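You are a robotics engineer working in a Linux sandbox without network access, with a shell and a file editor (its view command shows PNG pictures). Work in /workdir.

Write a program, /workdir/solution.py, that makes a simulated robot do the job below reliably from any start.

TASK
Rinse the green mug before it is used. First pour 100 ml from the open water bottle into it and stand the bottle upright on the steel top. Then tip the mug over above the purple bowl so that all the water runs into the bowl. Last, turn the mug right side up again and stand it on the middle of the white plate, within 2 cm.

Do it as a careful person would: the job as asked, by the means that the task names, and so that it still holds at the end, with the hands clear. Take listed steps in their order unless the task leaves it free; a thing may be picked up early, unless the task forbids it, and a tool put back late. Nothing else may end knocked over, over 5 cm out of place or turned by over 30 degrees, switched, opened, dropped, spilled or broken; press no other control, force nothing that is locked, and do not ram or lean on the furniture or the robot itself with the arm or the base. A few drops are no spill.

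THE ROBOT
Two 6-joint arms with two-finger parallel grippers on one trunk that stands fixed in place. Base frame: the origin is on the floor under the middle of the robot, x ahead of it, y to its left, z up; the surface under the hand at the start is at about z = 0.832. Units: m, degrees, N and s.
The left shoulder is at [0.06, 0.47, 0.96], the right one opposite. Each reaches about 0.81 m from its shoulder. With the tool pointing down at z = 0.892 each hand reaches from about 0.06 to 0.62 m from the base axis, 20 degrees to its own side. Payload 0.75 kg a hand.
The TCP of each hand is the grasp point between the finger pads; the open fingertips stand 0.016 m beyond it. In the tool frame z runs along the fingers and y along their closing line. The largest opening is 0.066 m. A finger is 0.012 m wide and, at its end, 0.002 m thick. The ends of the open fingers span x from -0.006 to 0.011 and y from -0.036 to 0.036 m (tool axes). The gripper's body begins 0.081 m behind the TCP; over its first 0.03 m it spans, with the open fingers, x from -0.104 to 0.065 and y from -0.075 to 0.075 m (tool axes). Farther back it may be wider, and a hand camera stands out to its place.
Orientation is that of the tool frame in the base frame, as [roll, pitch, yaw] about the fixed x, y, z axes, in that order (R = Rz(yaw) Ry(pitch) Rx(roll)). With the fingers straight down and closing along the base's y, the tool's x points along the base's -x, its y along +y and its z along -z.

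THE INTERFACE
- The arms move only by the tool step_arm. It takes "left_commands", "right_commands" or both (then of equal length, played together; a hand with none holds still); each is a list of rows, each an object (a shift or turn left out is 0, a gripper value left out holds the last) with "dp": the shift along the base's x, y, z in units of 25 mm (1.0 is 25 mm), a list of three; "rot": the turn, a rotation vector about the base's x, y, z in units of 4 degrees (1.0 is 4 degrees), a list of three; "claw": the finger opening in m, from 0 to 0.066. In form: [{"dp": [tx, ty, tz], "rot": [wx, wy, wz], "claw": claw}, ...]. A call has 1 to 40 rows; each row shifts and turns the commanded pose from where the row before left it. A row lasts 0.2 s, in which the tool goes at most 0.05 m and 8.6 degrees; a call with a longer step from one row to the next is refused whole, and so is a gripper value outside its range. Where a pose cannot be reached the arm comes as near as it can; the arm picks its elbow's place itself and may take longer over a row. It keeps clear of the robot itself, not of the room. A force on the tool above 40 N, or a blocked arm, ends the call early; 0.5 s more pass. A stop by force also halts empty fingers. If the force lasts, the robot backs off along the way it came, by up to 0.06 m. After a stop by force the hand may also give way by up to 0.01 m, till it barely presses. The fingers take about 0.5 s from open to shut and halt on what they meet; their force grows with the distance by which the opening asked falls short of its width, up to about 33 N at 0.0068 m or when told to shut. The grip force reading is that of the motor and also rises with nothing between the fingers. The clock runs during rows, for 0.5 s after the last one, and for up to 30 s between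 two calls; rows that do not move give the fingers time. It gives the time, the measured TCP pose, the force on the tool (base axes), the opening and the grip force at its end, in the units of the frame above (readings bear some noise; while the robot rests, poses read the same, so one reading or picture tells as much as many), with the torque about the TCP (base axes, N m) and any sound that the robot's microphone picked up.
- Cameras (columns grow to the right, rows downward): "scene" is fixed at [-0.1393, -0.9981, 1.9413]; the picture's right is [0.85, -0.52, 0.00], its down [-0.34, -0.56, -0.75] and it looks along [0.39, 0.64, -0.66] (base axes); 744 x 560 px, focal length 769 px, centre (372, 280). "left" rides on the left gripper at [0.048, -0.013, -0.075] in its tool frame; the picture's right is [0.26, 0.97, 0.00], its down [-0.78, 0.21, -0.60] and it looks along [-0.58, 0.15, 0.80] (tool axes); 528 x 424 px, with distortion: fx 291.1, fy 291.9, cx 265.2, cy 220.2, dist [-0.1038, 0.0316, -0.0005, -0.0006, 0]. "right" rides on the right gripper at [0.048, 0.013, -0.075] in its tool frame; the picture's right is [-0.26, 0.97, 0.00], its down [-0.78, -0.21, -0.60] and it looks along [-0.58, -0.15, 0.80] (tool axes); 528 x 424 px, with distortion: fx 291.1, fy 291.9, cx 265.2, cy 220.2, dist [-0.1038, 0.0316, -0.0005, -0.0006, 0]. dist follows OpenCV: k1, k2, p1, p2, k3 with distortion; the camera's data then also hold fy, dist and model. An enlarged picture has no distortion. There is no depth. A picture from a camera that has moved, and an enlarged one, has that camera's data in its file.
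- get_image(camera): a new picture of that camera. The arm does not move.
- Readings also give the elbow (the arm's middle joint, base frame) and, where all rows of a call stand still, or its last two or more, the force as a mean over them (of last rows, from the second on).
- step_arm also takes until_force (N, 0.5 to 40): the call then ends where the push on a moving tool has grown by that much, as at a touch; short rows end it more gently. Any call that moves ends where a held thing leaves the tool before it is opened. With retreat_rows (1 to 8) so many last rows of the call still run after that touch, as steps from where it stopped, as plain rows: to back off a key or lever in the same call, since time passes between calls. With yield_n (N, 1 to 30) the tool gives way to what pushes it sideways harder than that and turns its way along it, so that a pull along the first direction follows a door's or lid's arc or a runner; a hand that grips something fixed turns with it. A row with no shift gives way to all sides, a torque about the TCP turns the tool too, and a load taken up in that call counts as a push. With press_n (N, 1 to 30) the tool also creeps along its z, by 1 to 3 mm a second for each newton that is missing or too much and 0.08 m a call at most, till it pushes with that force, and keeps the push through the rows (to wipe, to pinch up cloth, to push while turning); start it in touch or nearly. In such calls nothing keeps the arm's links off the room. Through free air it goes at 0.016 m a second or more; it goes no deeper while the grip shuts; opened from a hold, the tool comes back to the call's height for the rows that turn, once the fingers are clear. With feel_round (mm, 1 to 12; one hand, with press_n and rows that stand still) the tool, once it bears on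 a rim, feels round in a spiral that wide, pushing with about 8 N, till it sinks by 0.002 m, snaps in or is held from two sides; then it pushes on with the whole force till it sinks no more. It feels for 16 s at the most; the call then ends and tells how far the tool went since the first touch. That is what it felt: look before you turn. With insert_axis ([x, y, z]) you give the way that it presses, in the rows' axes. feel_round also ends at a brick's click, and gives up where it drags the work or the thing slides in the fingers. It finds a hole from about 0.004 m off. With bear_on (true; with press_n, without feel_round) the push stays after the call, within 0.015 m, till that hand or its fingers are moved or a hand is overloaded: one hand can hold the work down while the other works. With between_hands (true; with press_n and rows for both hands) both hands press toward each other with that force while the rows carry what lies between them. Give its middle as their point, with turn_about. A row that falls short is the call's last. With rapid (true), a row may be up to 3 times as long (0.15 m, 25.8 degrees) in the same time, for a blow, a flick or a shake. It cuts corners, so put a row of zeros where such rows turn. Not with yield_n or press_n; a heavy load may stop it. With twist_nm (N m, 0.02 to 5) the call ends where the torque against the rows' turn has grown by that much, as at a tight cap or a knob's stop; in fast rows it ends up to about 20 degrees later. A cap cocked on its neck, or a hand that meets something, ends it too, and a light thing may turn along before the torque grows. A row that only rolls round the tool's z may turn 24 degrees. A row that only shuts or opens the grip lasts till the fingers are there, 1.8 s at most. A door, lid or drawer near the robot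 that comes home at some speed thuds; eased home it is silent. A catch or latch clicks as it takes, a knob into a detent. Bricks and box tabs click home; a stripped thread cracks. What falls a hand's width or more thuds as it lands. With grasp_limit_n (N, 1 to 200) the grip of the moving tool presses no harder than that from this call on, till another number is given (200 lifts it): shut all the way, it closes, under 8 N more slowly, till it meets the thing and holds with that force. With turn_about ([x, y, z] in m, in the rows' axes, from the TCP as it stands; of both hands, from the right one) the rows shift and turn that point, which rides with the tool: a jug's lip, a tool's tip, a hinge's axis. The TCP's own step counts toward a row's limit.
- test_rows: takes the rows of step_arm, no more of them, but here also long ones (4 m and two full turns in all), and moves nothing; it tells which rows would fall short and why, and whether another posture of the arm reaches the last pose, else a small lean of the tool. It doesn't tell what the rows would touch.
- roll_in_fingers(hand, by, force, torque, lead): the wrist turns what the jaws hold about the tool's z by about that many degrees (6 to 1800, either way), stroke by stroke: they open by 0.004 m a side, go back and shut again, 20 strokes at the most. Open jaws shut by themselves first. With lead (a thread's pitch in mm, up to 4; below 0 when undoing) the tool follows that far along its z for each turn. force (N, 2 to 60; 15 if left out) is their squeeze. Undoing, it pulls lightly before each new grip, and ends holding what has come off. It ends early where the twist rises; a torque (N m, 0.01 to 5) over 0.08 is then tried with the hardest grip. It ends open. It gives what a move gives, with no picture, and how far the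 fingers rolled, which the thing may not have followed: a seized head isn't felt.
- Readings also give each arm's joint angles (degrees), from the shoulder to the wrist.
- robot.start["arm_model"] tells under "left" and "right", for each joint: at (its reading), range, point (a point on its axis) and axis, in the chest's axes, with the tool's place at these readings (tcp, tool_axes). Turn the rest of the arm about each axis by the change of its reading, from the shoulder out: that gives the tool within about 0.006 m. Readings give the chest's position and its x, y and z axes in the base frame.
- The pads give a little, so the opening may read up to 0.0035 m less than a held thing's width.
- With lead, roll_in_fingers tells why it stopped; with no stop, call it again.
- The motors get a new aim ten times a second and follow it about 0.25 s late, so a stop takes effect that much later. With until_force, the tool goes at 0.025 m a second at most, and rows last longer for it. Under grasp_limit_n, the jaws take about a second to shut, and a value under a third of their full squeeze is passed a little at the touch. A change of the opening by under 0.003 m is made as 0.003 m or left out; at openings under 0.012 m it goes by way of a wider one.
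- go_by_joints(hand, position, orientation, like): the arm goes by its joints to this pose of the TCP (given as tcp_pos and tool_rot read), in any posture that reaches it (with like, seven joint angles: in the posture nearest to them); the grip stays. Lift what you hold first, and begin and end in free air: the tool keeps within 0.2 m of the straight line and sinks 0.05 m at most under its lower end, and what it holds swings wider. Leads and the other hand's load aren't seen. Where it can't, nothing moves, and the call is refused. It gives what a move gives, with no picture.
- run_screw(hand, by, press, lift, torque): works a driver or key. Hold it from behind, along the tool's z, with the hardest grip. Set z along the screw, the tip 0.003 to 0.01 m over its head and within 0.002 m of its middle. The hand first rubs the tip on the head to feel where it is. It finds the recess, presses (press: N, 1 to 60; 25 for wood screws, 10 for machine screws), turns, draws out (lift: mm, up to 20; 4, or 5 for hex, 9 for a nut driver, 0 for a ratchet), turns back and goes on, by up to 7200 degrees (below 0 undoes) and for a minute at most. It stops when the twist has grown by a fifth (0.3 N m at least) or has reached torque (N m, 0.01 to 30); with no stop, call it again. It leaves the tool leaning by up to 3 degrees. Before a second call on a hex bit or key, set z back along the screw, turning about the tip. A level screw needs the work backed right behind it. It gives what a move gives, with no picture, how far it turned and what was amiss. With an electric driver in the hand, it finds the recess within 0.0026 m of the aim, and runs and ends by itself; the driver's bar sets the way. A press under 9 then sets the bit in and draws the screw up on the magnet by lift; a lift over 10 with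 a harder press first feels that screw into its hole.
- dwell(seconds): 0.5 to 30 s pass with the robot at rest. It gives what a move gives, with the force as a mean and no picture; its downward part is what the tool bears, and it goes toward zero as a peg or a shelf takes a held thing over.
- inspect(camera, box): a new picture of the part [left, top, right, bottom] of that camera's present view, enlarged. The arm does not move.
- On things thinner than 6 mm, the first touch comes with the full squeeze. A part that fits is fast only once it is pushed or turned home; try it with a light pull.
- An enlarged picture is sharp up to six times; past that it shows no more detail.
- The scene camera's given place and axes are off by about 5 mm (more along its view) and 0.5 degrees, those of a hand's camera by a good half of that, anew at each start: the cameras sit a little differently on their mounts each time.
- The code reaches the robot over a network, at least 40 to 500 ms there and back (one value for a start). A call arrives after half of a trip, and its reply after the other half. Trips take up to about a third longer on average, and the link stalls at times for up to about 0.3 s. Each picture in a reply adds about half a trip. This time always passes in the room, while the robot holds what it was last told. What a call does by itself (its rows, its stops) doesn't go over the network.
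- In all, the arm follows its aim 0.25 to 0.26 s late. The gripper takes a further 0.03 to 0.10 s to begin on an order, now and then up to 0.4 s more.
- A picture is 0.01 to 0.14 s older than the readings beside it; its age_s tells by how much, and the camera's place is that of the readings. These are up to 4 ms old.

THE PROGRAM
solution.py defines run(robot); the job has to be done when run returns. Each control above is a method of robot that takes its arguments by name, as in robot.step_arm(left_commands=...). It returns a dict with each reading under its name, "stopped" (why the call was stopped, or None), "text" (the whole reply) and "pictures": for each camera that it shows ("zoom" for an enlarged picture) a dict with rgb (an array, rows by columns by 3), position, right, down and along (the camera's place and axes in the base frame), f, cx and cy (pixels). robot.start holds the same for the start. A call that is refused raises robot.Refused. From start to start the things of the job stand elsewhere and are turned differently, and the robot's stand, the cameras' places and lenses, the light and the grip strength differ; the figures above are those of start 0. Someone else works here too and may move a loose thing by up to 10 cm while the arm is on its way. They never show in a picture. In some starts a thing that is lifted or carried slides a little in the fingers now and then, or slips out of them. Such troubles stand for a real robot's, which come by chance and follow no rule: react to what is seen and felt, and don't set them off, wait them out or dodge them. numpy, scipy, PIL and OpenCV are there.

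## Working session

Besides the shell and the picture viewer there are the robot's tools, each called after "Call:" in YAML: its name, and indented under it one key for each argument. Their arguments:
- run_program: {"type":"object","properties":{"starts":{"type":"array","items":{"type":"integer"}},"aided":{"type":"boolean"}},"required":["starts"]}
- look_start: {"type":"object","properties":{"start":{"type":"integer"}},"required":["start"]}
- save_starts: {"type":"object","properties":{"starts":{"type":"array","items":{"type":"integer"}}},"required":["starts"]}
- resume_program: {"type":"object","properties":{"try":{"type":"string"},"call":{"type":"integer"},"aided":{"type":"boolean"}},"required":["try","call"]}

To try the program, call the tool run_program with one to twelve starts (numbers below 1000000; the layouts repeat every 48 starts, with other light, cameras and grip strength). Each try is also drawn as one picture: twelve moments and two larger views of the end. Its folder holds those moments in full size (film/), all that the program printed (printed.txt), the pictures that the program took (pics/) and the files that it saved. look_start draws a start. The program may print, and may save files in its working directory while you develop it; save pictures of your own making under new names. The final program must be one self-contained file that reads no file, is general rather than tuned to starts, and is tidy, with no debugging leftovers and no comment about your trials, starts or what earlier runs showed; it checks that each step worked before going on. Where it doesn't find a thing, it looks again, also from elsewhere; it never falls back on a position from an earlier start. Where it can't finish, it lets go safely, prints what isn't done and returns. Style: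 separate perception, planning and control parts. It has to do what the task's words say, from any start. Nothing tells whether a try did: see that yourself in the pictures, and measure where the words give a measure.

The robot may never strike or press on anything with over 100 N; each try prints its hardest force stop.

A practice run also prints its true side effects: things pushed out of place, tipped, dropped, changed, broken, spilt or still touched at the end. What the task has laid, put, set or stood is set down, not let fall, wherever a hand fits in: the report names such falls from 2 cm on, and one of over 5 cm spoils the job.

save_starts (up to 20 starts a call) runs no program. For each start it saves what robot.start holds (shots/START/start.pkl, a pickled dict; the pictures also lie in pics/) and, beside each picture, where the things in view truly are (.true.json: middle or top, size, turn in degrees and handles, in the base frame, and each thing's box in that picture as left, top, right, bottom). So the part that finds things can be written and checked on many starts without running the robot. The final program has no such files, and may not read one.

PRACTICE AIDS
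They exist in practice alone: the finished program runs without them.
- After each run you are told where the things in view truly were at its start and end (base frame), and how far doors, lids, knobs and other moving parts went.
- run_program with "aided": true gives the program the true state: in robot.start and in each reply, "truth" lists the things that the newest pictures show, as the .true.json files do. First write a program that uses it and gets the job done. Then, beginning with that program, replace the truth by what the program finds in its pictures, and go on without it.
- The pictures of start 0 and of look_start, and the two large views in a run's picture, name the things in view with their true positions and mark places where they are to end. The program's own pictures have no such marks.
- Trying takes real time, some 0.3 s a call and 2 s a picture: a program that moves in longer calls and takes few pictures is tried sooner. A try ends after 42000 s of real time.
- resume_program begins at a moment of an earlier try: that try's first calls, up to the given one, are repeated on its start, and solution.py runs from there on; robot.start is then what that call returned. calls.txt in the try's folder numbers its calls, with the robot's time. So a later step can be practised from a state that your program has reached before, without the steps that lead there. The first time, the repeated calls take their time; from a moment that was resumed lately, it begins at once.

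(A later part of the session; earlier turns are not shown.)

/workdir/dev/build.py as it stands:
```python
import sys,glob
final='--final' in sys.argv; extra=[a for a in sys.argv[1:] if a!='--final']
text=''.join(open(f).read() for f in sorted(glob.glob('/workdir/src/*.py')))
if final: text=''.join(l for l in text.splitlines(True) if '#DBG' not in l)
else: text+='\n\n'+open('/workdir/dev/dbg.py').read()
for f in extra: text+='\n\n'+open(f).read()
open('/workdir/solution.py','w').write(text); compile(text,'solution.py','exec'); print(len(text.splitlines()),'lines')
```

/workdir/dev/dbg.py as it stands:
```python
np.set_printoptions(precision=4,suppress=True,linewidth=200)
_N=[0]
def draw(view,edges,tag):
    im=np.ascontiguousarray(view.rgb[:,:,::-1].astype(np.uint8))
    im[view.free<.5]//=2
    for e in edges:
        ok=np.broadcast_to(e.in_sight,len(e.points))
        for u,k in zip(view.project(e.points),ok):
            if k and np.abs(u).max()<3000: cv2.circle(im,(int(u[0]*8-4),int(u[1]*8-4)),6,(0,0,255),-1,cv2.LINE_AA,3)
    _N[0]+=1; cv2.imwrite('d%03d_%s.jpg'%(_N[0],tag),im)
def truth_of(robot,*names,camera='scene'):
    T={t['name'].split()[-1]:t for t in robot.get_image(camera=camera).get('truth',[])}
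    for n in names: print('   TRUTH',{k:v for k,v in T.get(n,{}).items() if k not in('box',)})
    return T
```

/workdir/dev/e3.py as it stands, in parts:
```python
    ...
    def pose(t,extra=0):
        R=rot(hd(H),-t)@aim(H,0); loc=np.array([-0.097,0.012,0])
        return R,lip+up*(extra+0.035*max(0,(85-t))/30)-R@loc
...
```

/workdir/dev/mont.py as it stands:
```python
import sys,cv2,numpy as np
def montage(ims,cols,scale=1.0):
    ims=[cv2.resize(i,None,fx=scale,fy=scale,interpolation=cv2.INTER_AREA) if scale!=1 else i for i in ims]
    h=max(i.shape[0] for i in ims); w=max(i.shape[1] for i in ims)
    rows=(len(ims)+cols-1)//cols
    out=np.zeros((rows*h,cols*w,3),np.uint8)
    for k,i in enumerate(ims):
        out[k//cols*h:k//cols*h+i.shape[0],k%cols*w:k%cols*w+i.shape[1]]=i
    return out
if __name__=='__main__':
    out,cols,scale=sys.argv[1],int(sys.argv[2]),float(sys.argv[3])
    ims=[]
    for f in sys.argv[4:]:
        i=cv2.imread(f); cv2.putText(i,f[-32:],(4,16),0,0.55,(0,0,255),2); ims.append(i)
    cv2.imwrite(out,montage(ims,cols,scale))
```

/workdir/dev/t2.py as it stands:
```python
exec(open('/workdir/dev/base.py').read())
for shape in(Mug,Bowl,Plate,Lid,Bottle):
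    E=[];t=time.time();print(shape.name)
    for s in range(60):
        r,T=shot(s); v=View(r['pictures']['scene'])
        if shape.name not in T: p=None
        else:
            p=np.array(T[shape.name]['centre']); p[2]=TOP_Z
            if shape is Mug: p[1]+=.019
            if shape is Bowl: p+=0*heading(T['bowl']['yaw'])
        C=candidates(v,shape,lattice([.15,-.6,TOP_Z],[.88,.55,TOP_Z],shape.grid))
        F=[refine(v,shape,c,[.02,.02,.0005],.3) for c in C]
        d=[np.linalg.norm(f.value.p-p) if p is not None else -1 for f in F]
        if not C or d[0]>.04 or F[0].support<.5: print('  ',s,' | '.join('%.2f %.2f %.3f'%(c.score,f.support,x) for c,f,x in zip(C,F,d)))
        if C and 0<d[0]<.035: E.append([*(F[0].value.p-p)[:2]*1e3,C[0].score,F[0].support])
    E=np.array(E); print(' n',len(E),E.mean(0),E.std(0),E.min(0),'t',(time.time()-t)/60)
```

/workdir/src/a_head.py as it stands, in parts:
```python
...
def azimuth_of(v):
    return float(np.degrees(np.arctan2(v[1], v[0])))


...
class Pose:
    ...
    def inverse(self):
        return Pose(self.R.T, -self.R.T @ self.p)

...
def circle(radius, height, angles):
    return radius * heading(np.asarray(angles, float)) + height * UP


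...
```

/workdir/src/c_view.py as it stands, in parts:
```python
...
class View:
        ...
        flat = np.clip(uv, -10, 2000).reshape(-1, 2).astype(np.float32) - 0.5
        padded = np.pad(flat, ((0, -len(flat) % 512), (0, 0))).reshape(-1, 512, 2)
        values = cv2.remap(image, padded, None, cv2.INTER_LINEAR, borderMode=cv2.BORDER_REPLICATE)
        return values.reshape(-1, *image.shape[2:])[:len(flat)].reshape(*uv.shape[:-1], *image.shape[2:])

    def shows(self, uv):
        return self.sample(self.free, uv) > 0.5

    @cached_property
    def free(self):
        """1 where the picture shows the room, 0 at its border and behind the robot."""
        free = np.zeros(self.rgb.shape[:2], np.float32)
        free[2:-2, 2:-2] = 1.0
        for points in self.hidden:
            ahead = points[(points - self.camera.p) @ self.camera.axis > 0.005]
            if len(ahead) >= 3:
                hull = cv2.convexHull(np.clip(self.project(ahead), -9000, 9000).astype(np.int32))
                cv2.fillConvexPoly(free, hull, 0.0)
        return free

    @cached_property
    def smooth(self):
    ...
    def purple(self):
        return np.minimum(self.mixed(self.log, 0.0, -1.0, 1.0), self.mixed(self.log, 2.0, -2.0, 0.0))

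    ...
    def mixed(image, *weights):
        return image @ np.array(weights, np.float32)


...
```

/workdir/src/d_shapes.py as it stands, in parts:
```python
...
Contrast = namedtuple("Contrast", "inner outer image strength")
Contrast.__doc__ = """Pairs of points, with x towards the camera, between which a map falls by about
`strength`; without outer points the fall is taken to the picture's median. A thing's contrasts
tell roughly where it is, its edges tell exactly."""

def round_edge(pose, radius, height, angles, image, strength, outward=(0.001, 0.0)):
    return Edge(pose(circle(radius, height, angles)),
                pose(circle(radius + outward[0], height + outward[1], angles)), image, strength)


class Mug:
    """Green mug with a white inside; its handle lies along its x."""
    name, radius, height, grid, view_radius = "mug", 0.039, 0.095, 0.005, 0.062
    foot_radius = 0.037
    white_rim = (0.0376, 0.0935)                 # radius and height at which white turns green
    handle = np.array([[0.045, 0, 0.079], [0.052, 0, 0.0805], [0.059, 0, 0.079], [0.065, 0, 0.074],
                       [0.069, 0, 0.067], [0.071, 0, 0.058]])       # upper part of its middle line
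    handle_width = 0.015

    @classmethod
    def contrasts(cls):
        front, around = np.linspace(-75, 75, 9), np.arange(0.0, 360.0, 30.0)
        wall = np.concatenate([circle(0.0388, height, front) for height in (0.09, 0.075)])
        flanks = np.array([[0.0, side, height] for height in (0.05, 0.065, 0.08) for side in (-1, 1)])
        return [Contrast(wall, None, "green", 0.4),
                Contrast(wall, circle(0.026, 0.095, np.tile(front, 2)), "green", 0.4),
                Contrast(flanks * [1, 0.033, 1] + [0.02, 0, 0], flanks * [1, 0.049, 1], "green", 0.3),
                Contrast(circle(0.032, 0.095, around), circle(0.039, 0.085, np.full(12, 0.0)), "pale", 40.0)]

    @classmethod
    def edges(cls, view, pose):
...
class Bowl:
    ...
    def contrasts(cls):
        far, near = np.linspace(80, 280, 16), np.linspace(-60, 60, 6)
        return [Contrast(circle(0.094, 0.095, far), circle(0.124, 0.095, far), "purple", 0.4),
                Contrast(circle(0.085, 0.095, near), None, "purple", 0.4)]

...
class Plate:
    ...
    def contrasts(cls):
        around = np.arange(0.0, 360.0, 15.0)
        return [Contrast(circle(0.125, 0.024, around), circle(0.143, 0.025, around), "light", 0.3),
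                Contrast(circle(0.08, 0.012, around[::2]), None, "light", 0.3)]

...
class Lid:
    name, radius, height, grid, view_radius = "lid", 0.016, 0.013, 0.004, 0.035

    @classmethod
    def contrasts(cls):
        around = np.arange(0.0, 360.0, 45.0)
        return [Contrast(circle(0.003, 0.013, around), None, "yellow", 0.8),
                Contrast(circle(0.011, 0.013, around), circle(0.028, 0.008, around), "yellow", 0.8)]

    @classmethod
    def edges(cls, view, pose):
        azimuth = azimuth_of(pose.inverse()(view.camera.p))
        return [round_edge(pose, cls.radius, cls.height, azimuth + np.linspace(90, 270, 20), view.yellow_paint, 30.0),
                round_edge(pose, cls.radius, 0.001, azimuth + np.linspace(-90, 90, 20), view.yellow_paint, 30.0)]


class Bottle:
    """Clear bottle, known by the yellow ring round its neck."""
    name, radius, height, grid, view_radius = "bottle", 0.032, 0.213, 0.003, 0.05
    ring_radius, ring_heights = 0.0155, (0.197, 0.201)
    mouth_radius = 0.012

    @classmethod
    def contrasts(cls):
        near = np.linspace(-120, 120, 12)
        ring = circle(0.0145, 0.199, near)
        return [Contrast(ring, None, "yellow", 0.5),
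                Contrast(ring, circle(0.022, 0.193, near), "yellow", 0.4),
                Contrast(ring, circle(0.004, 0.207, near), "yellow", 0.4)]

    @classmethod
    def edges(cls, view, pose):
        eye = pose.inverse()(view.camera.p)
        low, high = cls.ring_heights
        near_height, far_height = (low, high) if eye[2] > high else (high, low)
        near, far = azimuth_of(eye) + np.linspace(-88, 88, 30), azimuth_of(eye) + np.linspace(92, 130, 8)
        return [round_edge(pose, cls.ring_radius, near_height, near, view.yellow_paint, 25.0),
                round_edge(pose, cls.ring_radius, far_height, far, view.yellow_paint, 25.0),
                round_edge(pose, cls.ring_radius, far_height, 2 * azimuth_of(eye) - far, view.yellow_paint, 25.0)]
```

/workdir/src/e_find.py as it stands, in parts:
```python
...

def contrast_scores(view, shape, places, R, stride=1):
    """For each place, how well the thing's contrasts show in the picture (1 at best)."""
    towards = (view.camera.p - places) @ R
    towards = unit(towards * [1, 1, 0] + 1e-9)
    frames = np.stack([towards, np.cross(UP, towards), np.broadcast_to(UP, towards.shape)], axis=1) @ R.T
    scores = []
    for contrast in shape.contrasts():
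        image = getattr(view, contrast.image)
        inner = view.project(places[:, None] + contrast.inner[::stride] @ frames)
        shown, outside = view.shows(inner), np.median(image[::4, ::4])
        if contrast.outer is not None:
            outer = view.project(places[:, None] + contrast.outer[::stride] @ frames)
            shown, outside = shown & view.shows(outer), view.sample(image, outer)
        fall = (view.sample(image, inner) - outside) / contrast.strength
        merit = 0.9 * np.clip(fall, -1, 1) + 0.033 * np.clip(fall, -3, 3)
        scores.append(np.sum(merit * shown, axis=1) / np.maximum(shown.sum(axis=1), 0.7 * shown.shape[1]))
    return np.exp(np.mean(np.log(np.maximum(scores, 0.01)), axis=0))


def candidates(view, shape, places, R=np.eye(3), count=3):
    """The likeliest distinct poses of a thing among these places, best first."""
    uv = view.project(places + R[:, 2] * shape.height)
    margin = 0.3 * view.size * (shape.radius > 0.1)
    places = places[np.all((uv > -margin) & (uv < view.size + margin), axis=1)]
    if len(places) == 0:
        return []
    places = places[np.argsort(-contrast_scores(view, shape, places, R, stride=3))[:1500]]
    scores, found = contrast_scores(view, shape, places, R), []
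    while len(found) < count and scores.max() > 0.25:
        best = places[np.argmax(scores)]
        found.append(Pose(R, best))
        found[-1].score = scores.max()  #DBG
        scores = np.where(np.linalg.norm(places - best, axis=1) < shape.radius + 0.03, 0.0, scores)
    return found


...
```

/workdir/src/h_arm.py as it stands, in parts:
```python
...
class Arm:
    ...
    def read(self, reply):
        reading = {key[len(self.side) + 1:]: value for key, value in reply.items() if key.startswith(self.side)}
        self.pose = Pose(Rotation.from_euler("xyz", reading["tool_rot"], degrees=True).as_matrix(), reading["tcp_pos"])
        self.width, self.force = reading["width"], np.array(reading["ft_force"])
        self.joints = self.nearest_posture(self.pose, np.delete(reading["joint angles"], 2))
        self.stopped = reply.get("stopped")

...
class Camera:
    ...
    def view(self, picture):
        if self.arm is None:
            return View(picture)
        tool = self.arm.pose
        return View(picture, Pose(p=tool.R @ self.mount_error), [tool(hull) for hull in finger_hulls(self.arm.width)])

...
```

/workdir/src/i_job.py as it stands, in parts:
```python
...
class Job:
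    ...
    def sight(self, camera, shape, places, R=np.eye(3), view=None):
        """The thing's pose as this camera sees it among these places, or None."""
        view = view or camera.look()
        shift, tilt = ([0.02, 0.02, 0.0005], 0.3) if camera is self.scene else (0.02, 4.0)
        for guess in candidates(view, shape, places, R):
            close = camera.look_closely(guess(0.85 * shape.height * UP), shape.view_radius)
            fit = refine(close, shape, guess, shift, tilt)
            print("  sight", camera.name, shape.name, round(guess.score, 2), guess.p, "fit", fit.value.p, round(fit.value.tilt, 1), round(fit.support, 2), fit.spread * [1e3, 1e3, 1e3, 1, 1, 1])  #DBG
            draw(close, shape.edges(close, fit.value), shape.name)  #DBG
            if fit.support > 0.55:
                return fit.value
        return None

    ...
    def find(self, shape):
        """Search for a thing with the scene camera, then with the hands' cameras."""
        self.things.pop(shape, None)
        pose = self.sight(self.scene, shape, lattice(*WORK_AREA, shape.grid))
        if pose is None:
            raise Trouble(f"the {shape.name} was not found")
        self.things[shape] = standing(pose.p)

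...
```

Call:
run_program:
  starts: [7]
  aided: true

```text
start 7: the program crashed; ended at 2 s after 8 calls; force stops 0; side effects: none; picture: runs/012_start7/film.png
truly, at the start (base frame, m): sparkling water bottle middle [0.439, -0.342, 0.938], turned 85.0 degrees; mug middle [0.449, 0.295, 0.879], turned -90.0 degrees; steel draining top top [0.54, -0.01, 0.832], turned -90.0 degrees; purple mixing bowl middle [0.723, 0.259, 0.879], turned 9.0 degrees; dinner plate middle [0.468, -0.03, 0.844], turned -90.0 degrees; lid middle [0.48, -0.25, 0.838], turned -90.0 degrees
truly, at the end (base frame, m): sparkling water bottle middle [0.439, -0.342, 0.938], turned 85.0 degrees; mug middle [0.449, 0.295, 0.879], turned -90.0 degrees; steel draining top top [0.54, -0.01, 0.832], turned -90.0 degrees; purple mixing bowl middle [0.723, 0.259, 0.879], turned 9.0 degrees; dinner plate middle [0.468, -0.03, 0.844], turned -90.0 degrees; lid middle [0.48, -0.25, 0.838], turned -90.0 degrees
mount [ 4.6479 -1.2712  0.2905] 0.7535988575703388
mount [ 1.8337 -0.9425 -0.3455] 0.886392541833826
   TRUTH {'name': 'mug', 'centre': [0.449, 0.295, 0.879], 'size': [0.116, 0.078, 0.095], 'yaw': -90.0, 'tilt': 0, 'foot_top_z': [0.832, 0.927], 'handles': [[0.449, 0.241, 0.887]]}
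   TRUTH {'name': 'dinner plate', 'centre': [0.468, -0.03, 0.844], 'size': [0.27, 0.266, 0.025], 'yaw': -90.0, 'tilt': 0, 'foot_top_z': [0.832, 0.857]}
   TRUTH {'name': 'purple mixing bowl', 'centre': [0.723, 0.259, 0.879], 'size': [0.24, 0.216, 0.095], 'yaw': 9.0, 'tilt': 0, 'foot_top_z': [0.832, 0.927]}
   TRUTH {'name': 'sparkling water bottle', 'centre': [0.439, -0.342, 0.938], 'size': [0.064, 0.064, 0.213], 'yaw': 85.0, 'tilt': 0, 'foot_top_z': [0.832, 1.045]}
  sight scene mug 0.56 [0.445 0.32  0.832] fit [0.4436 0.3186 0.8323] 0.5 0.76 [0.206  0.3546 0.4886 0.2243 0.2597 5.9702]
  sight scene plate 1.0 [ 0.458 -0.02   0.832] fit [ 0.4635 -0.0195  0.8324] 0.5 1.0 [0.132  0.4245 0.3983 0.0687 0.0827 4.8326]
  sight scene bowl 0.98 [0.698 0.276 0.832] fit [0.6988 0.2794 0.832 ] 0.0 0.34 [0.3411 0.6507 0.4859 0.278  0.2684 6.    ]
  sight scene bowl 0.36 [0.842 0.356 0.832] fit [0.8457 0.3681 0.832 ] 0.0 0.09 [0.5355 0.9849 0.4999 0.2997 0.2998 6.    ]
Traceback (most recent call last):
  File "solution.py", line 1192, in run
    for s in (Mug,Plate,Bowl,Lid): j.find(s)
                                   ~~~~~~^^^
  File "solution.py", line 1121, in find
    raise Trouble(f"the {shape.name} was not found")
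<run_path>.Trouble: the bowl was not found
```

```bash
cd /workdir; wc -l src/*; cd runs/012_start7; python3 ../../dev/mont.py ../../dev/m1.png 3 0.66 d001* d002* d003*
```

```text
  119 src/a_head.py
  152 src/c_view.py
  127 src/d_shapes.py
  109 src/e_find.py
  166 src/f_kin.py
  246 src/g_plan.py
  137 src/h_arm.py
  112 src/i_job.py
 1168 total
```

View /workdir/dev/m1.png

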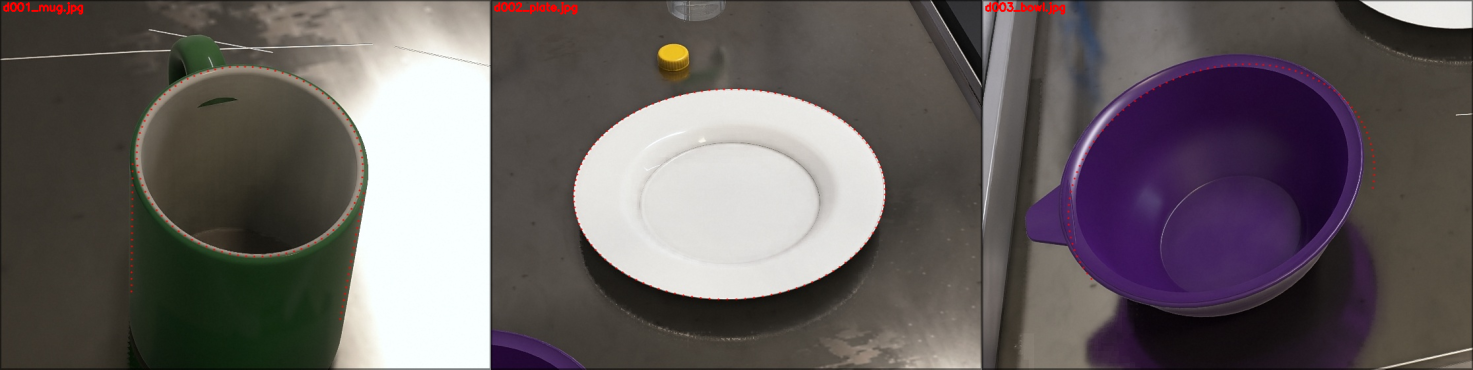

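```bash
cd /workdir; python3 - <<'E'
s=open('src/c_view.py').read()
s=s.replace("return np.minimum(self.mixed(self.log, 0.0, -1.0, 1.0), self.mixed(self.log, 2.0, -2.0, 0.0))","return np.clip(np.minimum(self.mixed(self.log, 0.0, -1.0, 1.0), self.mixed(self.log, 2.0, -2.0, 0.0)), -0.1, 0.35)")
open('src/c_view.py','w').write(s)
s=open('src/d_shapes.py').read()
s=s.replace('"purple", 0.4','"purple", 0.3').replace("circle(0.094, 0.095, far), circle(0.124, 0.095, far)","circle(0.098, 0.095, far), circle(0.118, 0.095, far)")
open('src/d_shapes.py','w').write(s)
s=open('src/i_job.py').read()
s=s.replace("([0.02, 0.02, 0.0005], 0.3)","([0.02, 0.02, 0.0005], 0.7)")
open('src/i_job.py','w').write(s)
E
sed -i 's/for shape in(Mug,Bowl,Plate,Lid,Bottle)/for shape in eval(sys.argv[1])/' dev/t2.py; python3 dev/t2.py '[Bowl]'; python3 dev/build.py dev/p1.py
```

```text
bowl
   43 0.35 0.22 0.204 | 0.35 0.50 0.026
   58 0.72 0.41 0.018 | 0.37 0.11 0.156
 n 58 [ 0.322 -3.362  0.889  0.825] [12.533 12.041  0.097  0.13 ] [-32.769 -30.872   0.547   0.405] t 0.036649779478708906
1215 lines
```

Call:
run_program:
  starts: [7]
  aided: true

```text
start 7: the program crashed; ended at 2 s after 9 calls; force stops 0; side effects: none; picture: runs/013_start7/film.png
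truly, at the start (base frame, m): sparkling water bottle middle [0.439, -0.342, 0.938], turned 85.0 degrees; mug middle [0.449, 0.295, 0.879], turned -90.0 degrees; steel draining top top [0.54, -0.01, 0.832], turned -90.0 degrees; purple mixing bowl middle [0.723, 0.259, 0.879], turned 9.0 degrees; dinner plate middle [0.468, -0.03, 0.844], turned -90.0 degrees; lid middle [0.48, -0.25, 0.838], turned -90.0 degrees
truly, at the end (base frame, m): sparkling water bottle middle [0.439, -0.342, 0.938], turned 85.0 degrees; mug middle [0.449, 0.295, 0.879], turned -90.0 degrees; steel draining top top [0.54, -0.01, 0.832], turned -90.0 degrees; purple mixing bowl middle [0.723, 0.259, 0.879], turned 9.0 degrees; dinner plate middle [0.468, -0.03, 0.844], turned -90.0 degrees; lid middle [0.48, -0.25, 0.838], turned -90.0 degrees
mount [ 4.6479 -1.2712  0.2905] 0.7535988575703388
mount [ 1.8337 -0.9425 -0.3455] 0.886392541833826
   TRUTH {'name': 'mug', 'centre': [0.449, 0.295, 0.879], 'size': [0.116, 0.078, 0.095], 'yaw': -90.0, 'tilt': 0, 'foot_top_z': [0.832, 0.927], 'handles': [[0.449, 0.241, 0.887]]}
   TRUTH {'name': 'dinner plate', 'centre': [0.468, -0.03, 0.844], 'size': [0.27, 0.266, 0.025], 'yaw': -90.0, 'tilt': 0, 'foot_top_z': [0.832, 0.857]}
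   TRUTH {'name': 'purple mixing bowl', 'centre': [0.723, 0.259, 0.879], 'size': [0.24, 0.216, 0.095], 'yaw': 9.0, 'tilt': 0, 'foot_top_z': [0.832, 0.927]}
   TRUTH {'name': 'sparkling water bottle', 'centre': [0.439, -0.342, 0.938], 'size': [0.064, 0.064, 0.213], 'yaw': 85.0, 'tilt': 0, 'foot_top_z': [0.832, 1.045]}
  sight scene mug 0.56 [0.445 0.32  0.832] fit [0.4439 0.3176 0.8322] 1.0 0.78 [0.1879 0.3529 0.4924 0.2662 0.3849 5.9387]
  sight scene plate 1.0 [ 0.458 -0.02   0.832] fit [ 0.4635 -0.0195  0.8324] 0.5 1.0 [0.1323 0.4269 0.4005 0.07   0.0853 4.8211]
  sight scene bowl 0.91 [0.706 0.276 0.832] fit [0.7053 0.2665 0.8322] 0.9 0.75 [0.1952 0.8195 0.4931 0.4174 0.242  6.    ]
  sight scene lid 0.91 [ 0.478 -0.224  0.832] fit [ 0.4775 -0.231   0.832 ] 0.2 0.46 [0.2723 0.7805 0.4995 0.6899 0.6825 6.    ]
Traceback (most recent call last):
  File "solution.py", line 1192, in run
    for s in (Mug,Plate,Bowl,Lid): j.find(s)
                                   ~~~~~~^^^
  File "solution.py", line 1121, in find
    raise Trouble(f"the {shape.name} was not found")
<run_path>.Trouble: the lid was not found
```

```bash
cd /workdir; python3 - <<'E'
s=open('src/d_shapes.py').read()
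a=s.index('''    @classmethod
    def edges(cls, view, pose):
        azimuth = azimuth_of(pose.inverse()(view.camera.p))
        return [round_edge(pose, cls.radius, cls.height, azimuth'''); b=s.index("class Bottle")
s=s[:a].rstrip()+"\n\n\n"+s[b:]
s=s.replace('name, radius, height, grid, view_radius = "lid", 0.016, 0.013, 0.004, 0.035','name, radius, height, grid = "lid", 0.016, 0.013, 0.004')
open('src/d_shapes.py','w').write(s)
s=open('src/e_find.py').read()
s=s.replace("R=np.eye(3), count=3):","R=np.eye(3), count=3, least=0.25):").replace("scores.max() > 0.25","scores.max() > least")
open('src/e_find.py','w').write(s)
s=open('dev/p1.py').read()
s=s.replace("for s in (Mug,Plate,Bowl,Lid): j.find(s)","for s in (Mug,Plate,Bowl): j.find(s)")
open('dev/p1.py','w').write(s)
E
python3 dev/build.py dev/p1.py
```

```text
1209 lines
```

Call:
run_program:
  starts: [7]
  aided: true

```text
start 7: the program crashed; ended at 8 s after 16 calls; force stops 0; side effects: none; picture: runs/014_start7/film.png
truly, at the start (base frame, m): sparkling water bottle middle [0.439, -0.342, 0.938], turned 85.0 degrees; mug middle [0.449, 0.295, 0.879], turned -90.0 degrees; steel draining top top [0.54, -0.01, 0.832], turned -90.0 degrees; purple mixing bowl middle [0.723, 0.259, 0.879], turned 9.0 degrees; dinner plate middle [0.468, -0.03, 0.844], turned -90.0 degrees; lid middle [0.48, -0.25, 0.838], turned -90.0 degrees
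truly, at the end (base frame, m): sparkling water bottle middle [0.439, -0.342, 0.938], turned 85.0 degrees; mug middle [0.449, 0.295, 0.879], turned -90.0 degrees; steel draining top top [0.54, -0.01, 0.832], turned -90.0 degrees; purple mixing bowl middle [0.723, 0.259, 0.879], turned 9.0 degrees; dinner plate middle [0.468, -0.03, 0.844], turned -90.0 degrees; lid middle [0.48, -0.25, 0.838], turned -90.0 degrees
mount [ 4.6479 -1.2712  0.2905] 0.7535988575703388
mount [ 1.8337 -0.9425 -0.3455] 0.886392541833826
   TRUTH {'name': 'mug', 'centre': [0.449, 0.295, 0.879], 'size': [0.116, 0.078, 0.095], 'yaw': -90.0, 'tilt': 0, 'foot_top_z': [0.832, 0.927], 'handles': [[0.449, 0.241, 0.887]]}
   TRUTH {'name': 'dinner plate', 'centre': [0.468, -0.03, 0.844], 'size': [0.27, 0.266, 0.025], 'yaw': -90.0, 'tilt': 0, 'foot_top_z': [0.832, 0.857]}
   TRUTH {'name': 'purple mixing bowl', 'centre': [0.723, 0.259, 0.879], 'size': [0.24, 0.216, 0.095], 'yaw': 9.0, 'tilt': 0, 'foot_top_z': [0.832, 0.927]}
   TRUTH {'name': 'sparkling water bottle', 'centre': [0.439, -0.342, 0.938], 'size': [0.064, 0.064, 0.213], 'yaw': 85.0, 'tilt': 0, 'foot_top_z': [0.832, 1.045]}
  sight scene mug 0.56 [0.445 0.32  0.832] fit [0.4439 0.3176 0.8322] 1.0 0.78 [0.1879 0.3529 0.4924 0.2662 0.3849 5.9387]
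  sight scene plate 1.0 [ 0.458 -0.02   0.832] fit [ 0.4635 -0.0195  0.8324] 0.5 1.0 [0.1323 0.4269 0.4005 0.07   0.0853 4.8211]
  sight scene bowl 0.91 [0.706 0.276 0.832] fit [0.7053 0.2665 0.8322] 0.9 0.75 [0.1952 0.8195 0.4931 0.4174 0.242  6.    ]
    plan look at the mug 4.17
  sight left mug 0.41 [0.4339 0.3126 0.847 ] fit [0.429  0.3097 0.8282] 3.9 0.99 [0.1164 0.1008 0.3813 0.2455 0.2583 5.717 ]
    handle score 0.77
    plan place 1.05
    plan move 1.58
[0.32  0.168 0.832] 170.7260539024031 70.0 0.06
  sight left mug 0.53 [0.404  0.2297 0.7982] fit [0.4036 0.241  0.8054] 0.4 0.12 [1.1359 0.912  2.8174 3.3033 1.8852 6.    ]
  sight left mug 0.46 [0.399  0.2647 0.8582] fit [0.4159 0.2594 0.8435] 8.2 0.33 [0.4954 1.3963 4.4573 3.1974 0.518  6.    ]
  sight left mug 0.35 [0.474  0.2297 0.8132] fit [0.4703 0.2547 0.8293] 6.2 0.17 [0.4146 0.3841 1.2842 1.5212 0.7571 6.    ]
Traceback (most recent call last):
  File "solution.py", line 1191, in run
    ih=j.take_mug(q,pitch,seen); cam.look(); rel_truth(robot,L,'gripped')
  File "solution.py", line 1143, in take_mug
    raise Lost("the mug is not where it was")
<run_path>.Lost: the mug is not where it was
```

```bash
cd /workdir/runs/014_start7; ls . pics | tr '\n' ' '; python3 ../../dev/mont.py ../../dev/m1.png 3 0.9 pics/009_left.png d004* d005* pics/013_left.png d006* d007*
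```

```text
.: calls.txt d001_mug.jpg d002_plate.jpg d003_bowl.jpg d004_mug.jpg d005_handle.jpg d006_mug.jpg d007_mug.jpg d008_mug.jpg film film.png pics printed.txt solution.py  pics: 000_left.json 000_left.png 000_right.json 000_right.png 000_scene.json 000_scene.png 001_scene.json 001_scene.png 002_scene.json 002_scene.png 003_zoom.json 003_zoom.png 004_scene.json 004_scene.png 005_zoom.json 005_zoom.png 006_scene.json 006_scene.png 007_zoom.json 007_zoom.png 009_left.json 009_left.png 010_zoom.json 010_zoom.png 011_zoom.json 011_zoom.png 014_left.json 014_left.png 015_zoom.json 015_zoom.png 016_zoom.json 016_zoom.png 017_zoom.json 017_zoom.png [ WARN:0@0.016] global loadsave.cpp:275 findDecoder imread_('pics/013_left.png'): can't open/read file: check file path/integrity
Traceback (most recent call last):
  File "/workdir/runs/014_start7/../../dev/mont.py", line 15, in <module>
    cv2.imwrite(out,montage(ims,cols,scale))
                    ~~~~~~~^^^^^^^^^^^^^^^^
  File "/workdir/runs/014_start7/../../dev/mont.py", line 3, in montage
    ims=[cv2.resize(i,None,fx=scale,fy=scale,interpolation=cv2.INTER_AREA) if scale!=1 else i for i in ims]
         ~~~~~~~~~~^^^^^^^^^^^^^^^^^^^^^^^^^^^^^^^^^^^^^^^^^^^^^^^^^^^^^^^
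cv2.error: OpenCV(4.12.0) /io/opencv/modules/imgproc/src/resize.cpp:4208: error: (-215:Assertion failed) !ssize.empty() in function 'resize'
```

View /workdir/dev/m1.png

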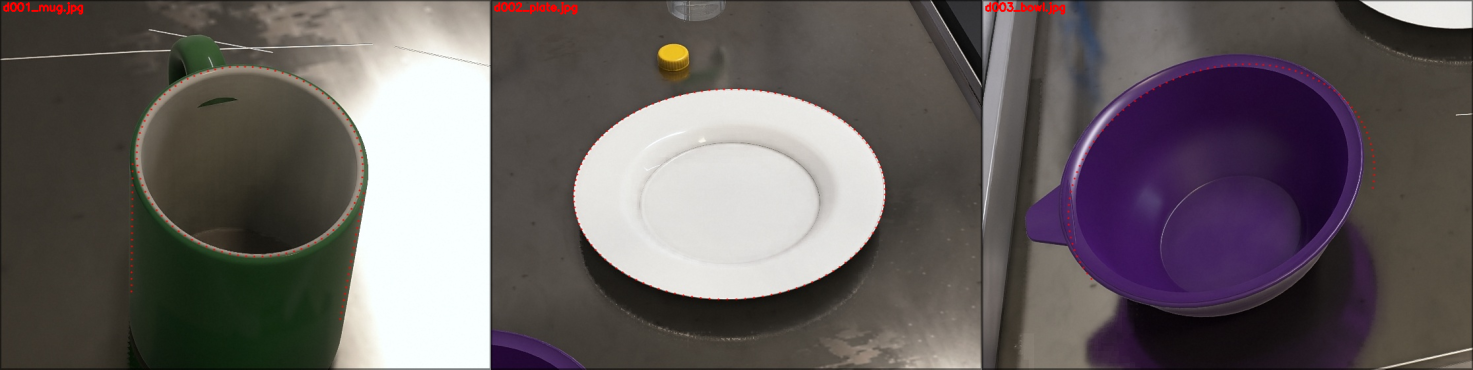

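```bash
cd /workdir/runs/014_start7; python3 ../../dev/mont.py ../../dev/m1.png 4 0.75 pics/009_left.png d004* d005* pics/014_left.png
```

```text
(no output)
```

View /workdir/dev/m1.png

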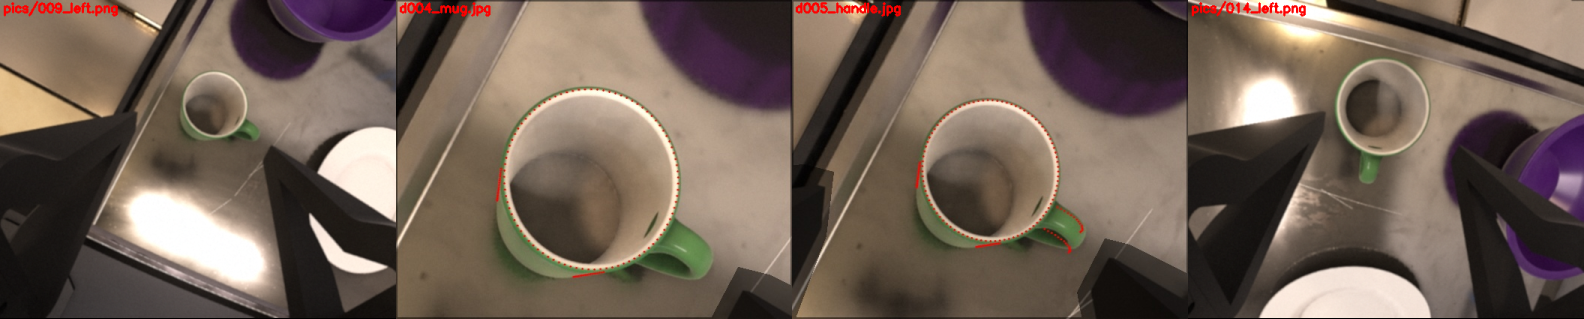

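```bash
cd /workdir; python3 - <<'E'
s=open('src/c_view.py').read()
s=s.replace('''    @cached_property
    def green_paint''','''    @cached_property
    def green_nearby(self):
        return cv2.dilate(self.green, cv2.getStructuringElement(cv2.MORPH_ELLIPSE, (9, 9)))

    @cached_property
    def green_paint''')
open('src/c_view.py','w').write(s)
s=open('src/d_shapes.py').read()
a=s.index("        return [Contrast(wall, None"); b=s.index('    @classmethod\n    def edges')
s=s[:a]+'''        from_aside = [Contrast(wall, None, "green", 0.4),
                      Contrast(wall, circle(0.026, 0.095, np.tile(front, 2)), "green", 0.4),
                      Contrast(flanks * [1, 0.033, 1] + [0.02, 0, 0], flanks * [1, 0.049, 1], "green", 0.3),
                      Contrast(circle(0.032, 0.095, around), circle(0.039, 0.085, 0 * around), "pale", 40.0)]
        from_above = [Contrast(circle(0.0385, 0.093, around), circle(radius, 0.093, around), "green_nearby", 0.15)
                      for radius in (0.028, 0.05)]
        return [from_aside, from_above]

'''+s[b:]
s=s.replace('''        return [Contrast(circle(0.098, 0.095, far), circle(0.118, 0.095, far), "purple", 0.3),
                Contrast(circle(0.085, 0.095, near), None, "purple", 0.3)]''','''        return [[Contrast(circle(0.098, 0.095, far), circle(0.118, 0.095, far), "purple", 0.3),
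                 Contrast(circle(0.085, 0.095, near), None, "purple", 0.3)]]''')
s=s.replace('''        return [Contrast(circle(0.125, 0.024, around), circle(0.143, 0.025, around), "light", 0.3),
                Contrast(circle(0.08, 0.012, around[::2]), None, "light", 0.3)]''','''        return [[Contrast(circle(0.125, 0.024, around), circle(0.143, 0.025, around), "light", 0.3),
                 Contrast(circle(0.08, 0.012, around[::2]), None, "light", 0.3)]]''')
s=s.replace('''        return [Contrast(circle(0.003, 0.013, around), None, "yellow", 0.8),
                Contrast(circle(0.011, 0.013, around), circle(0.028, 0.008, around), "yellow", 0.8)]''','''        return [[Contrast(circle(0.003, 0.013, around), None, "yellow", 0.8),
                 Contrast(circle(0.011, 0.013, around), circle(0.028, 0.008, around), "yellow", 0.8)]]''')
s=s.replace('''        return [Contrast(ring, None, "yellow", 0.5),
                Contrast(ring, circle(0.022, 0.193, near), "yellow", 0.4),
                Contrast(ring, circle(0.004, 0.207, near), "yellow", 0.4)]''','''        return [[Contrast(ring, None, "yellow", 0.5),
                 Contrast(ring, circle(0.022, 0.193, near), "yellow", 0.4),
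                 Contrast(ring, circle(0.004, 0.207, near), "yellow", 0.4)]]''')
s=s.replace('''`strength`; without outer points the fall is taken to the picture's median. A thing's contrasts
tell roughly where it is, its edges tell exactly."""''','''`strength`; without outer points the fall is taken to the picture's median. A thing has a set of
contrasts for each way it can look; they tell roughly where it is, and its edges tell exactly."""''')
open('src/d_shapes.py','w').write(s)
s=open('src/e_find.py').read()
s=s.replace('''def contrast_scores(view, shape, places, R, stride=1):
    """For each place, how well the thing's contrasts show in the picture (1 at best)."""''','''def contrast_scores(view, contrasts, places, R, stride=1):
    """For each place, how well all of these contrasts show in the picture (1 at best)."""''').replace("for contrast in shape.contrasts():","for contrast in contrasts:")
s=s.replace('''    places = places[np.argsort(-contrast_scores(view, shape, places, R, stride=3))[:1500]]
    scores, found = contrast_scores(view, shape, places, R), []
''','''    looks = shape.contrasts()
    places = np.concatenate([places[np.argsort(-contrast_scores(view, look, places, R, stride=3))[:1200]] for look in looks])
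    scores, found = np.max([contrast_scores(view, look, places, R) for look in looks], axis=0), []
''')
open('src/e_find.py','w').write(s)
E
python3 dev/t2.py '[Mug]'; python3 dev/build.py dev/p1.py
```

```text
mug
 n 60 [ 0.765 -3.95   0.804  0.727] [7.748 8.446 0.116 0.13 ] [-15.943 -25.072   0.414   0.503] t 0.1681928038597107
1217 lines
```

Call:
run_program:
  starts: [7]
  aided: true

```text
start 7: the program ran to its end; ended at 92 s after 89 calls; force stops 0; side effects: none; picture: runs/015_start7/film.png
truly, at the start (base frame, m): sparkling water bottle middle [0.439, -0.342, 0.938], turned 85.0 degrees; mug middle [0.449, 0.295, 0.879], turned -90.0 degrees; steel draining top top [0.54, -0.01, 0.832], turned -90.0 degrees; purple mixing bowl middle [0.723, 0.259, 0.879], turned 9.0 degrees; dinner plate middle [0.468, -0.03, 0.844], turned -90.0 degrees; lid middle [0.48, -0.25, 0.838], turned -90.0 degrees
truly, at the end (base frame, m): sparkling water bottle middle [0.439, -0.342, 0.938], turned 85.0 degrees; mug middle [0.425, -0.022, 0.886], turned 162.0 degrees; steel draining top top [0.54, -0.01, 0.832], turned -90.0 degrees; purple mixing bowl middle [0.744, 0.245, 0.879], turned 7.0 degrees; dinner plate middle [0.468, -0.03, 0.844], turned -90.0 degrees; lid middle [0.48, -0.25, 0.838], turned -90.0 degrees
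 0.2043 5.6975]
    handle score 0.67
  handle [0.3104 0.1769 0.8244] 170.34691637502118 [ 1.9519  2.9623 -0.0405] 0.9063918113708496 [0.1394 0.0907 0.2661 0.1886 0.2219 0.1534]
    settled left [ 0.1 -0.   1.4] 0.4 1 lead [-0.3  0.3  0.1 -0.5  0.2  0.1]
  sight left mug 0.78 [0.3154 0.1719 0.8244] fit [0.313  0.1754 0.8256] 3.3 0.99 [0.1277 0.0987 0.2338 0.2218 0.2191 5.7344]
    handle score 0.85
  handle [0.3132 0.1752 0.8256] 170.3647662770563 [ 1.6026  2.72   -0.029 ] 0.9000432968139649 [0.1214 0.0939 0.2193 0.2049 0.2141 0.1658]
    settled left [ 0.3  0.2 -0.3] 0.3 0 lead [ 0.1  0.1  0.2 -0.6  0.3  0.3]
    settled left [-1.2 -0.5  0.3] 0.1 0 lead [-0.5  0.2  0.2 -0.6  0.4  0.2]
  gripped 0.0119
   gripped tool [0.2518 0.1839 0.8852] w 0.0119 F [-1.7 -2.4  8.3] mug [0.301, 0.165, 0.879] 172.0 0 [0.832, 0.927] [[0.248, 0.172, 0.887]]
    plan tip 1.09
   lifted tool [0.2522 0.1875 0.9182] w 0.0119 F [  1.2  -1.  -14.7] mug [0.297, 0.17, 0.895] 171.0 22 [0.829, 0.961] [[0.251, 0.177, 0.922]]
   over tool [0.5759 0.3452 1.0195] w 0.0119 F [-16.1   5.3  -3.8] mug [0.615, 0.333, 0.981] 176.0 32 [0.909, 1.054] [[0.574, 0.336, 1.017]]
   90 tool [0.6466 0.3212 1.0331] w 0.0119 F [-16.4  12.4  -0.8] mug [0.69, 0.333, 1.049] -156.0 88 [1.003, 1.094] [[0.644, 0.303, 1.045]]
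   140 tool [0.6417 0.2785 1.0659] w 0.0119 F [ 2.4 -2.3  3.3] mug [0.677, 0.267, 1.106] -169.0 129 [1.025, 1.188] [[0.634, 0.253, 1.076]]
   back tool [0.5799 0.3454 1.0067] w 0.0119 F [19.4 -7.3 -3.2] mug [0.616, 0.334, 0.967] 176.0 34 [0.894, 1.04] [[0.576, 0.336, 1.003]]
    settled left [ 0.4 -0.  -1.5] 0.2 1 lead [-0.1 -0.7  0.  -1.1  0.2  0.4]
   plate tool [0.4026 0.0027 0.9563] w 0.0119 F [-2.6  2.4  2.6] mug [0.437, -0.021, 0.924] 160.0 30 [0.854, 0.995] [[0.397, -0.007, 0.958]]
    touch left [0.4036 0.0004 0.9319] [-2.7  5.4 -1.9] stopped in row 3 (left hand): the force on the tool changed by as much as was asked; the commanded pose now lies on the row's line, as far along as the tool got
    touch left [0.4031 0.0011 0.9316] [-2.   3.2  0.5] stopped in row 2 (left hand): the force on the tool changed by as much as was asked; the commanded pose now lies on the row's line, as far along as the tool got
True
   down tool [0.4031 0.0011 0.9316] w 0.0119 F [-2.   3.2  0.5] mug [0.439, -0.025, 0.903] 159.0 26 [0.834, 0.972] [[0.397, -0.009, 0.934]]
   left tool [0.3923 0.0012 1.0397] w 0.05 F [ 1.  -0.3 -7.7] mug [0.425, -0.022, 0.886] 162.0 0 [0.838, 0.933] [[0.374, -0.005, 0.894]]
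```

```bash
cd /workdir/runs/015_start7; grep -v TRUTH printed.txt | sed -n 6,34p | cut -c1-200; ls pics | grep left.png | tr '\n' ' '; python3 ../../dev/mont.py ../../dev/m1.png 4 0.7 $(ls pics/*left.png | sed -n '5,9p;14,20p')
```

```text
    plan look at the mug 4.17
  sight left mug 0.61 [0.4289 0.3126 0.847 ] fit [0.4289 0.3096 0.8283] 4.0 0.99 [0.1166 0.1    0.3758 0.2349 0.254  5.7201]
    handle score 0.78
    plan place 1.05
    plan move 1.58
[0.32  0.168 0.832] 170.7260539024031 70.0 0.06
  sight left mug 0.77 [0.4389 0.3096 0.8283] fit [0.4307 0.3083 0.8321] 6.5 1.0 [0.178  0.1984 0.4    1.1611 1.1681 5.667 ]
    handle score 0.88
  handle [0.43   0.308  0.8322] -91.98163390447422 [-1.4345  6.715  -0.097 ] 0.8791369756062826 [0.1283 0.1257 0.3283 0.7581 0.6097 0.3181]
    settled left [-0.  -0.8  0.8] 0.6 0 lead [-0.2  0.  -0.9  0.   0.4 -0.1]
  sight left mug 0.61 [0.445  0.313  0.8322] fit [0.4354 0.3112 0.8314] 5.4 1.0 [0.3749 0.3748 0.3049 1.8795 1.899  5.676 ]
    handle score 0.91
  handle [0.4354 0.3124 0.8312] -91.73841874647916 [0.879  5.3607 0.0337] 0.9798598607381185 [0.1796 0.1485 0.2281 0.851  0.6117 0.2415]
    settled left [0.1 1.1 0.2] 0.4 0 lead [ 0.2  0.  -0.9 -0.3 -0.1  0.3]
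    settled left [ 1.  -1.2 -0.6] 0.1 0 lead [-0.2 -0.3  0.4 -0.3 -0.2  0.4]
  gripped 0.0122
   gripped tool [0.4404 0.2479 0.8878] w 0.0122 F [ 4.  -4.   6.5] mug [0.446, 0.295, 0.88] -92.0 0 [0.832, 0.927] [[0.444, 0.241, 0.887]]
   lifted tool [0.4394 0.2496 0.9324] w 0.0122 F [  2.    0.  -11.8] mug [0.444, 0.297, 0.926] -92.0 2 [0.876, 0.975] [[0.443, 0.243, 0.932]]
    settled left [-0.5  0.8  2.3] 0.3 2 lead [-0.   0.1 -1.1 -0.6  0.4  0.5]
   carried tool [0.2504 0.1787 0.9501] w 0.0122 F [-6.2 13.4 -6. ] mug [0.303, 0.166, 0.943] 173.0 4 [0.893, 0.993] [[0.249, 0.173, 0.951]]
    touch left [0.2533 0.1758 0.8892] [-0.4 -0.2 -2.5] stopped in row 10 (left hand): the force on the tool changed by as much as was asked; the commanded pose now lies on the row's line, as far along
    touch left [0.2513 0.1765 0.889 ] [-1.7  4.9 -1.8] stopped in row 3 (left hand): the force on the tool changed by as much as was asked; the commanded pose now lies on the row's line, as far along 
True
   down tool [0.2513 0.1765 0.889 ] w 0.0122 F [-1.7  4.9 -1.8] mug [0.302, 0.163, 0.881] 172.0 3 [0.831, 0.931] [[0.249, 0.169, 0.889]]
   left tool [0.2857 0.1604 1.0184] w 0.05 F [ 0.1 -1.2 -9.7] mug [0.301, 0.165, 0.879] 171.0 0 [0.832, 0.927] [[0.249, 0.174, 0.887]]
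    plan watch 3.34
  sight left mug 0.77 [0.315 0.183 0.802] fit [0.3054 0.1894 0.8221] 4.5 0.99 [0.18   0.1025 0.4032 0.1849 0.2312 5.6868]
    plan rinse 1.09
  sight left mug 0.77 [0.32  0.173 0.802] fit [0.3101 0.1772 0.8246] 3.7 1.0 [0.1331 0.0871 0.2495 0.1741 0.2043 5.6975]
000_left.png 009_left.png 014_left.png 018_left.png 025_left.png 027_left.png 030_left.png 036_left.png 042_left.png 049_left.png 053_left.png 058_left.png 065_left.png 067_left.png 070_left.png 074_left.png 078_left.png 081_left.png 085_left.png 090_left.png 095_left.png 
```

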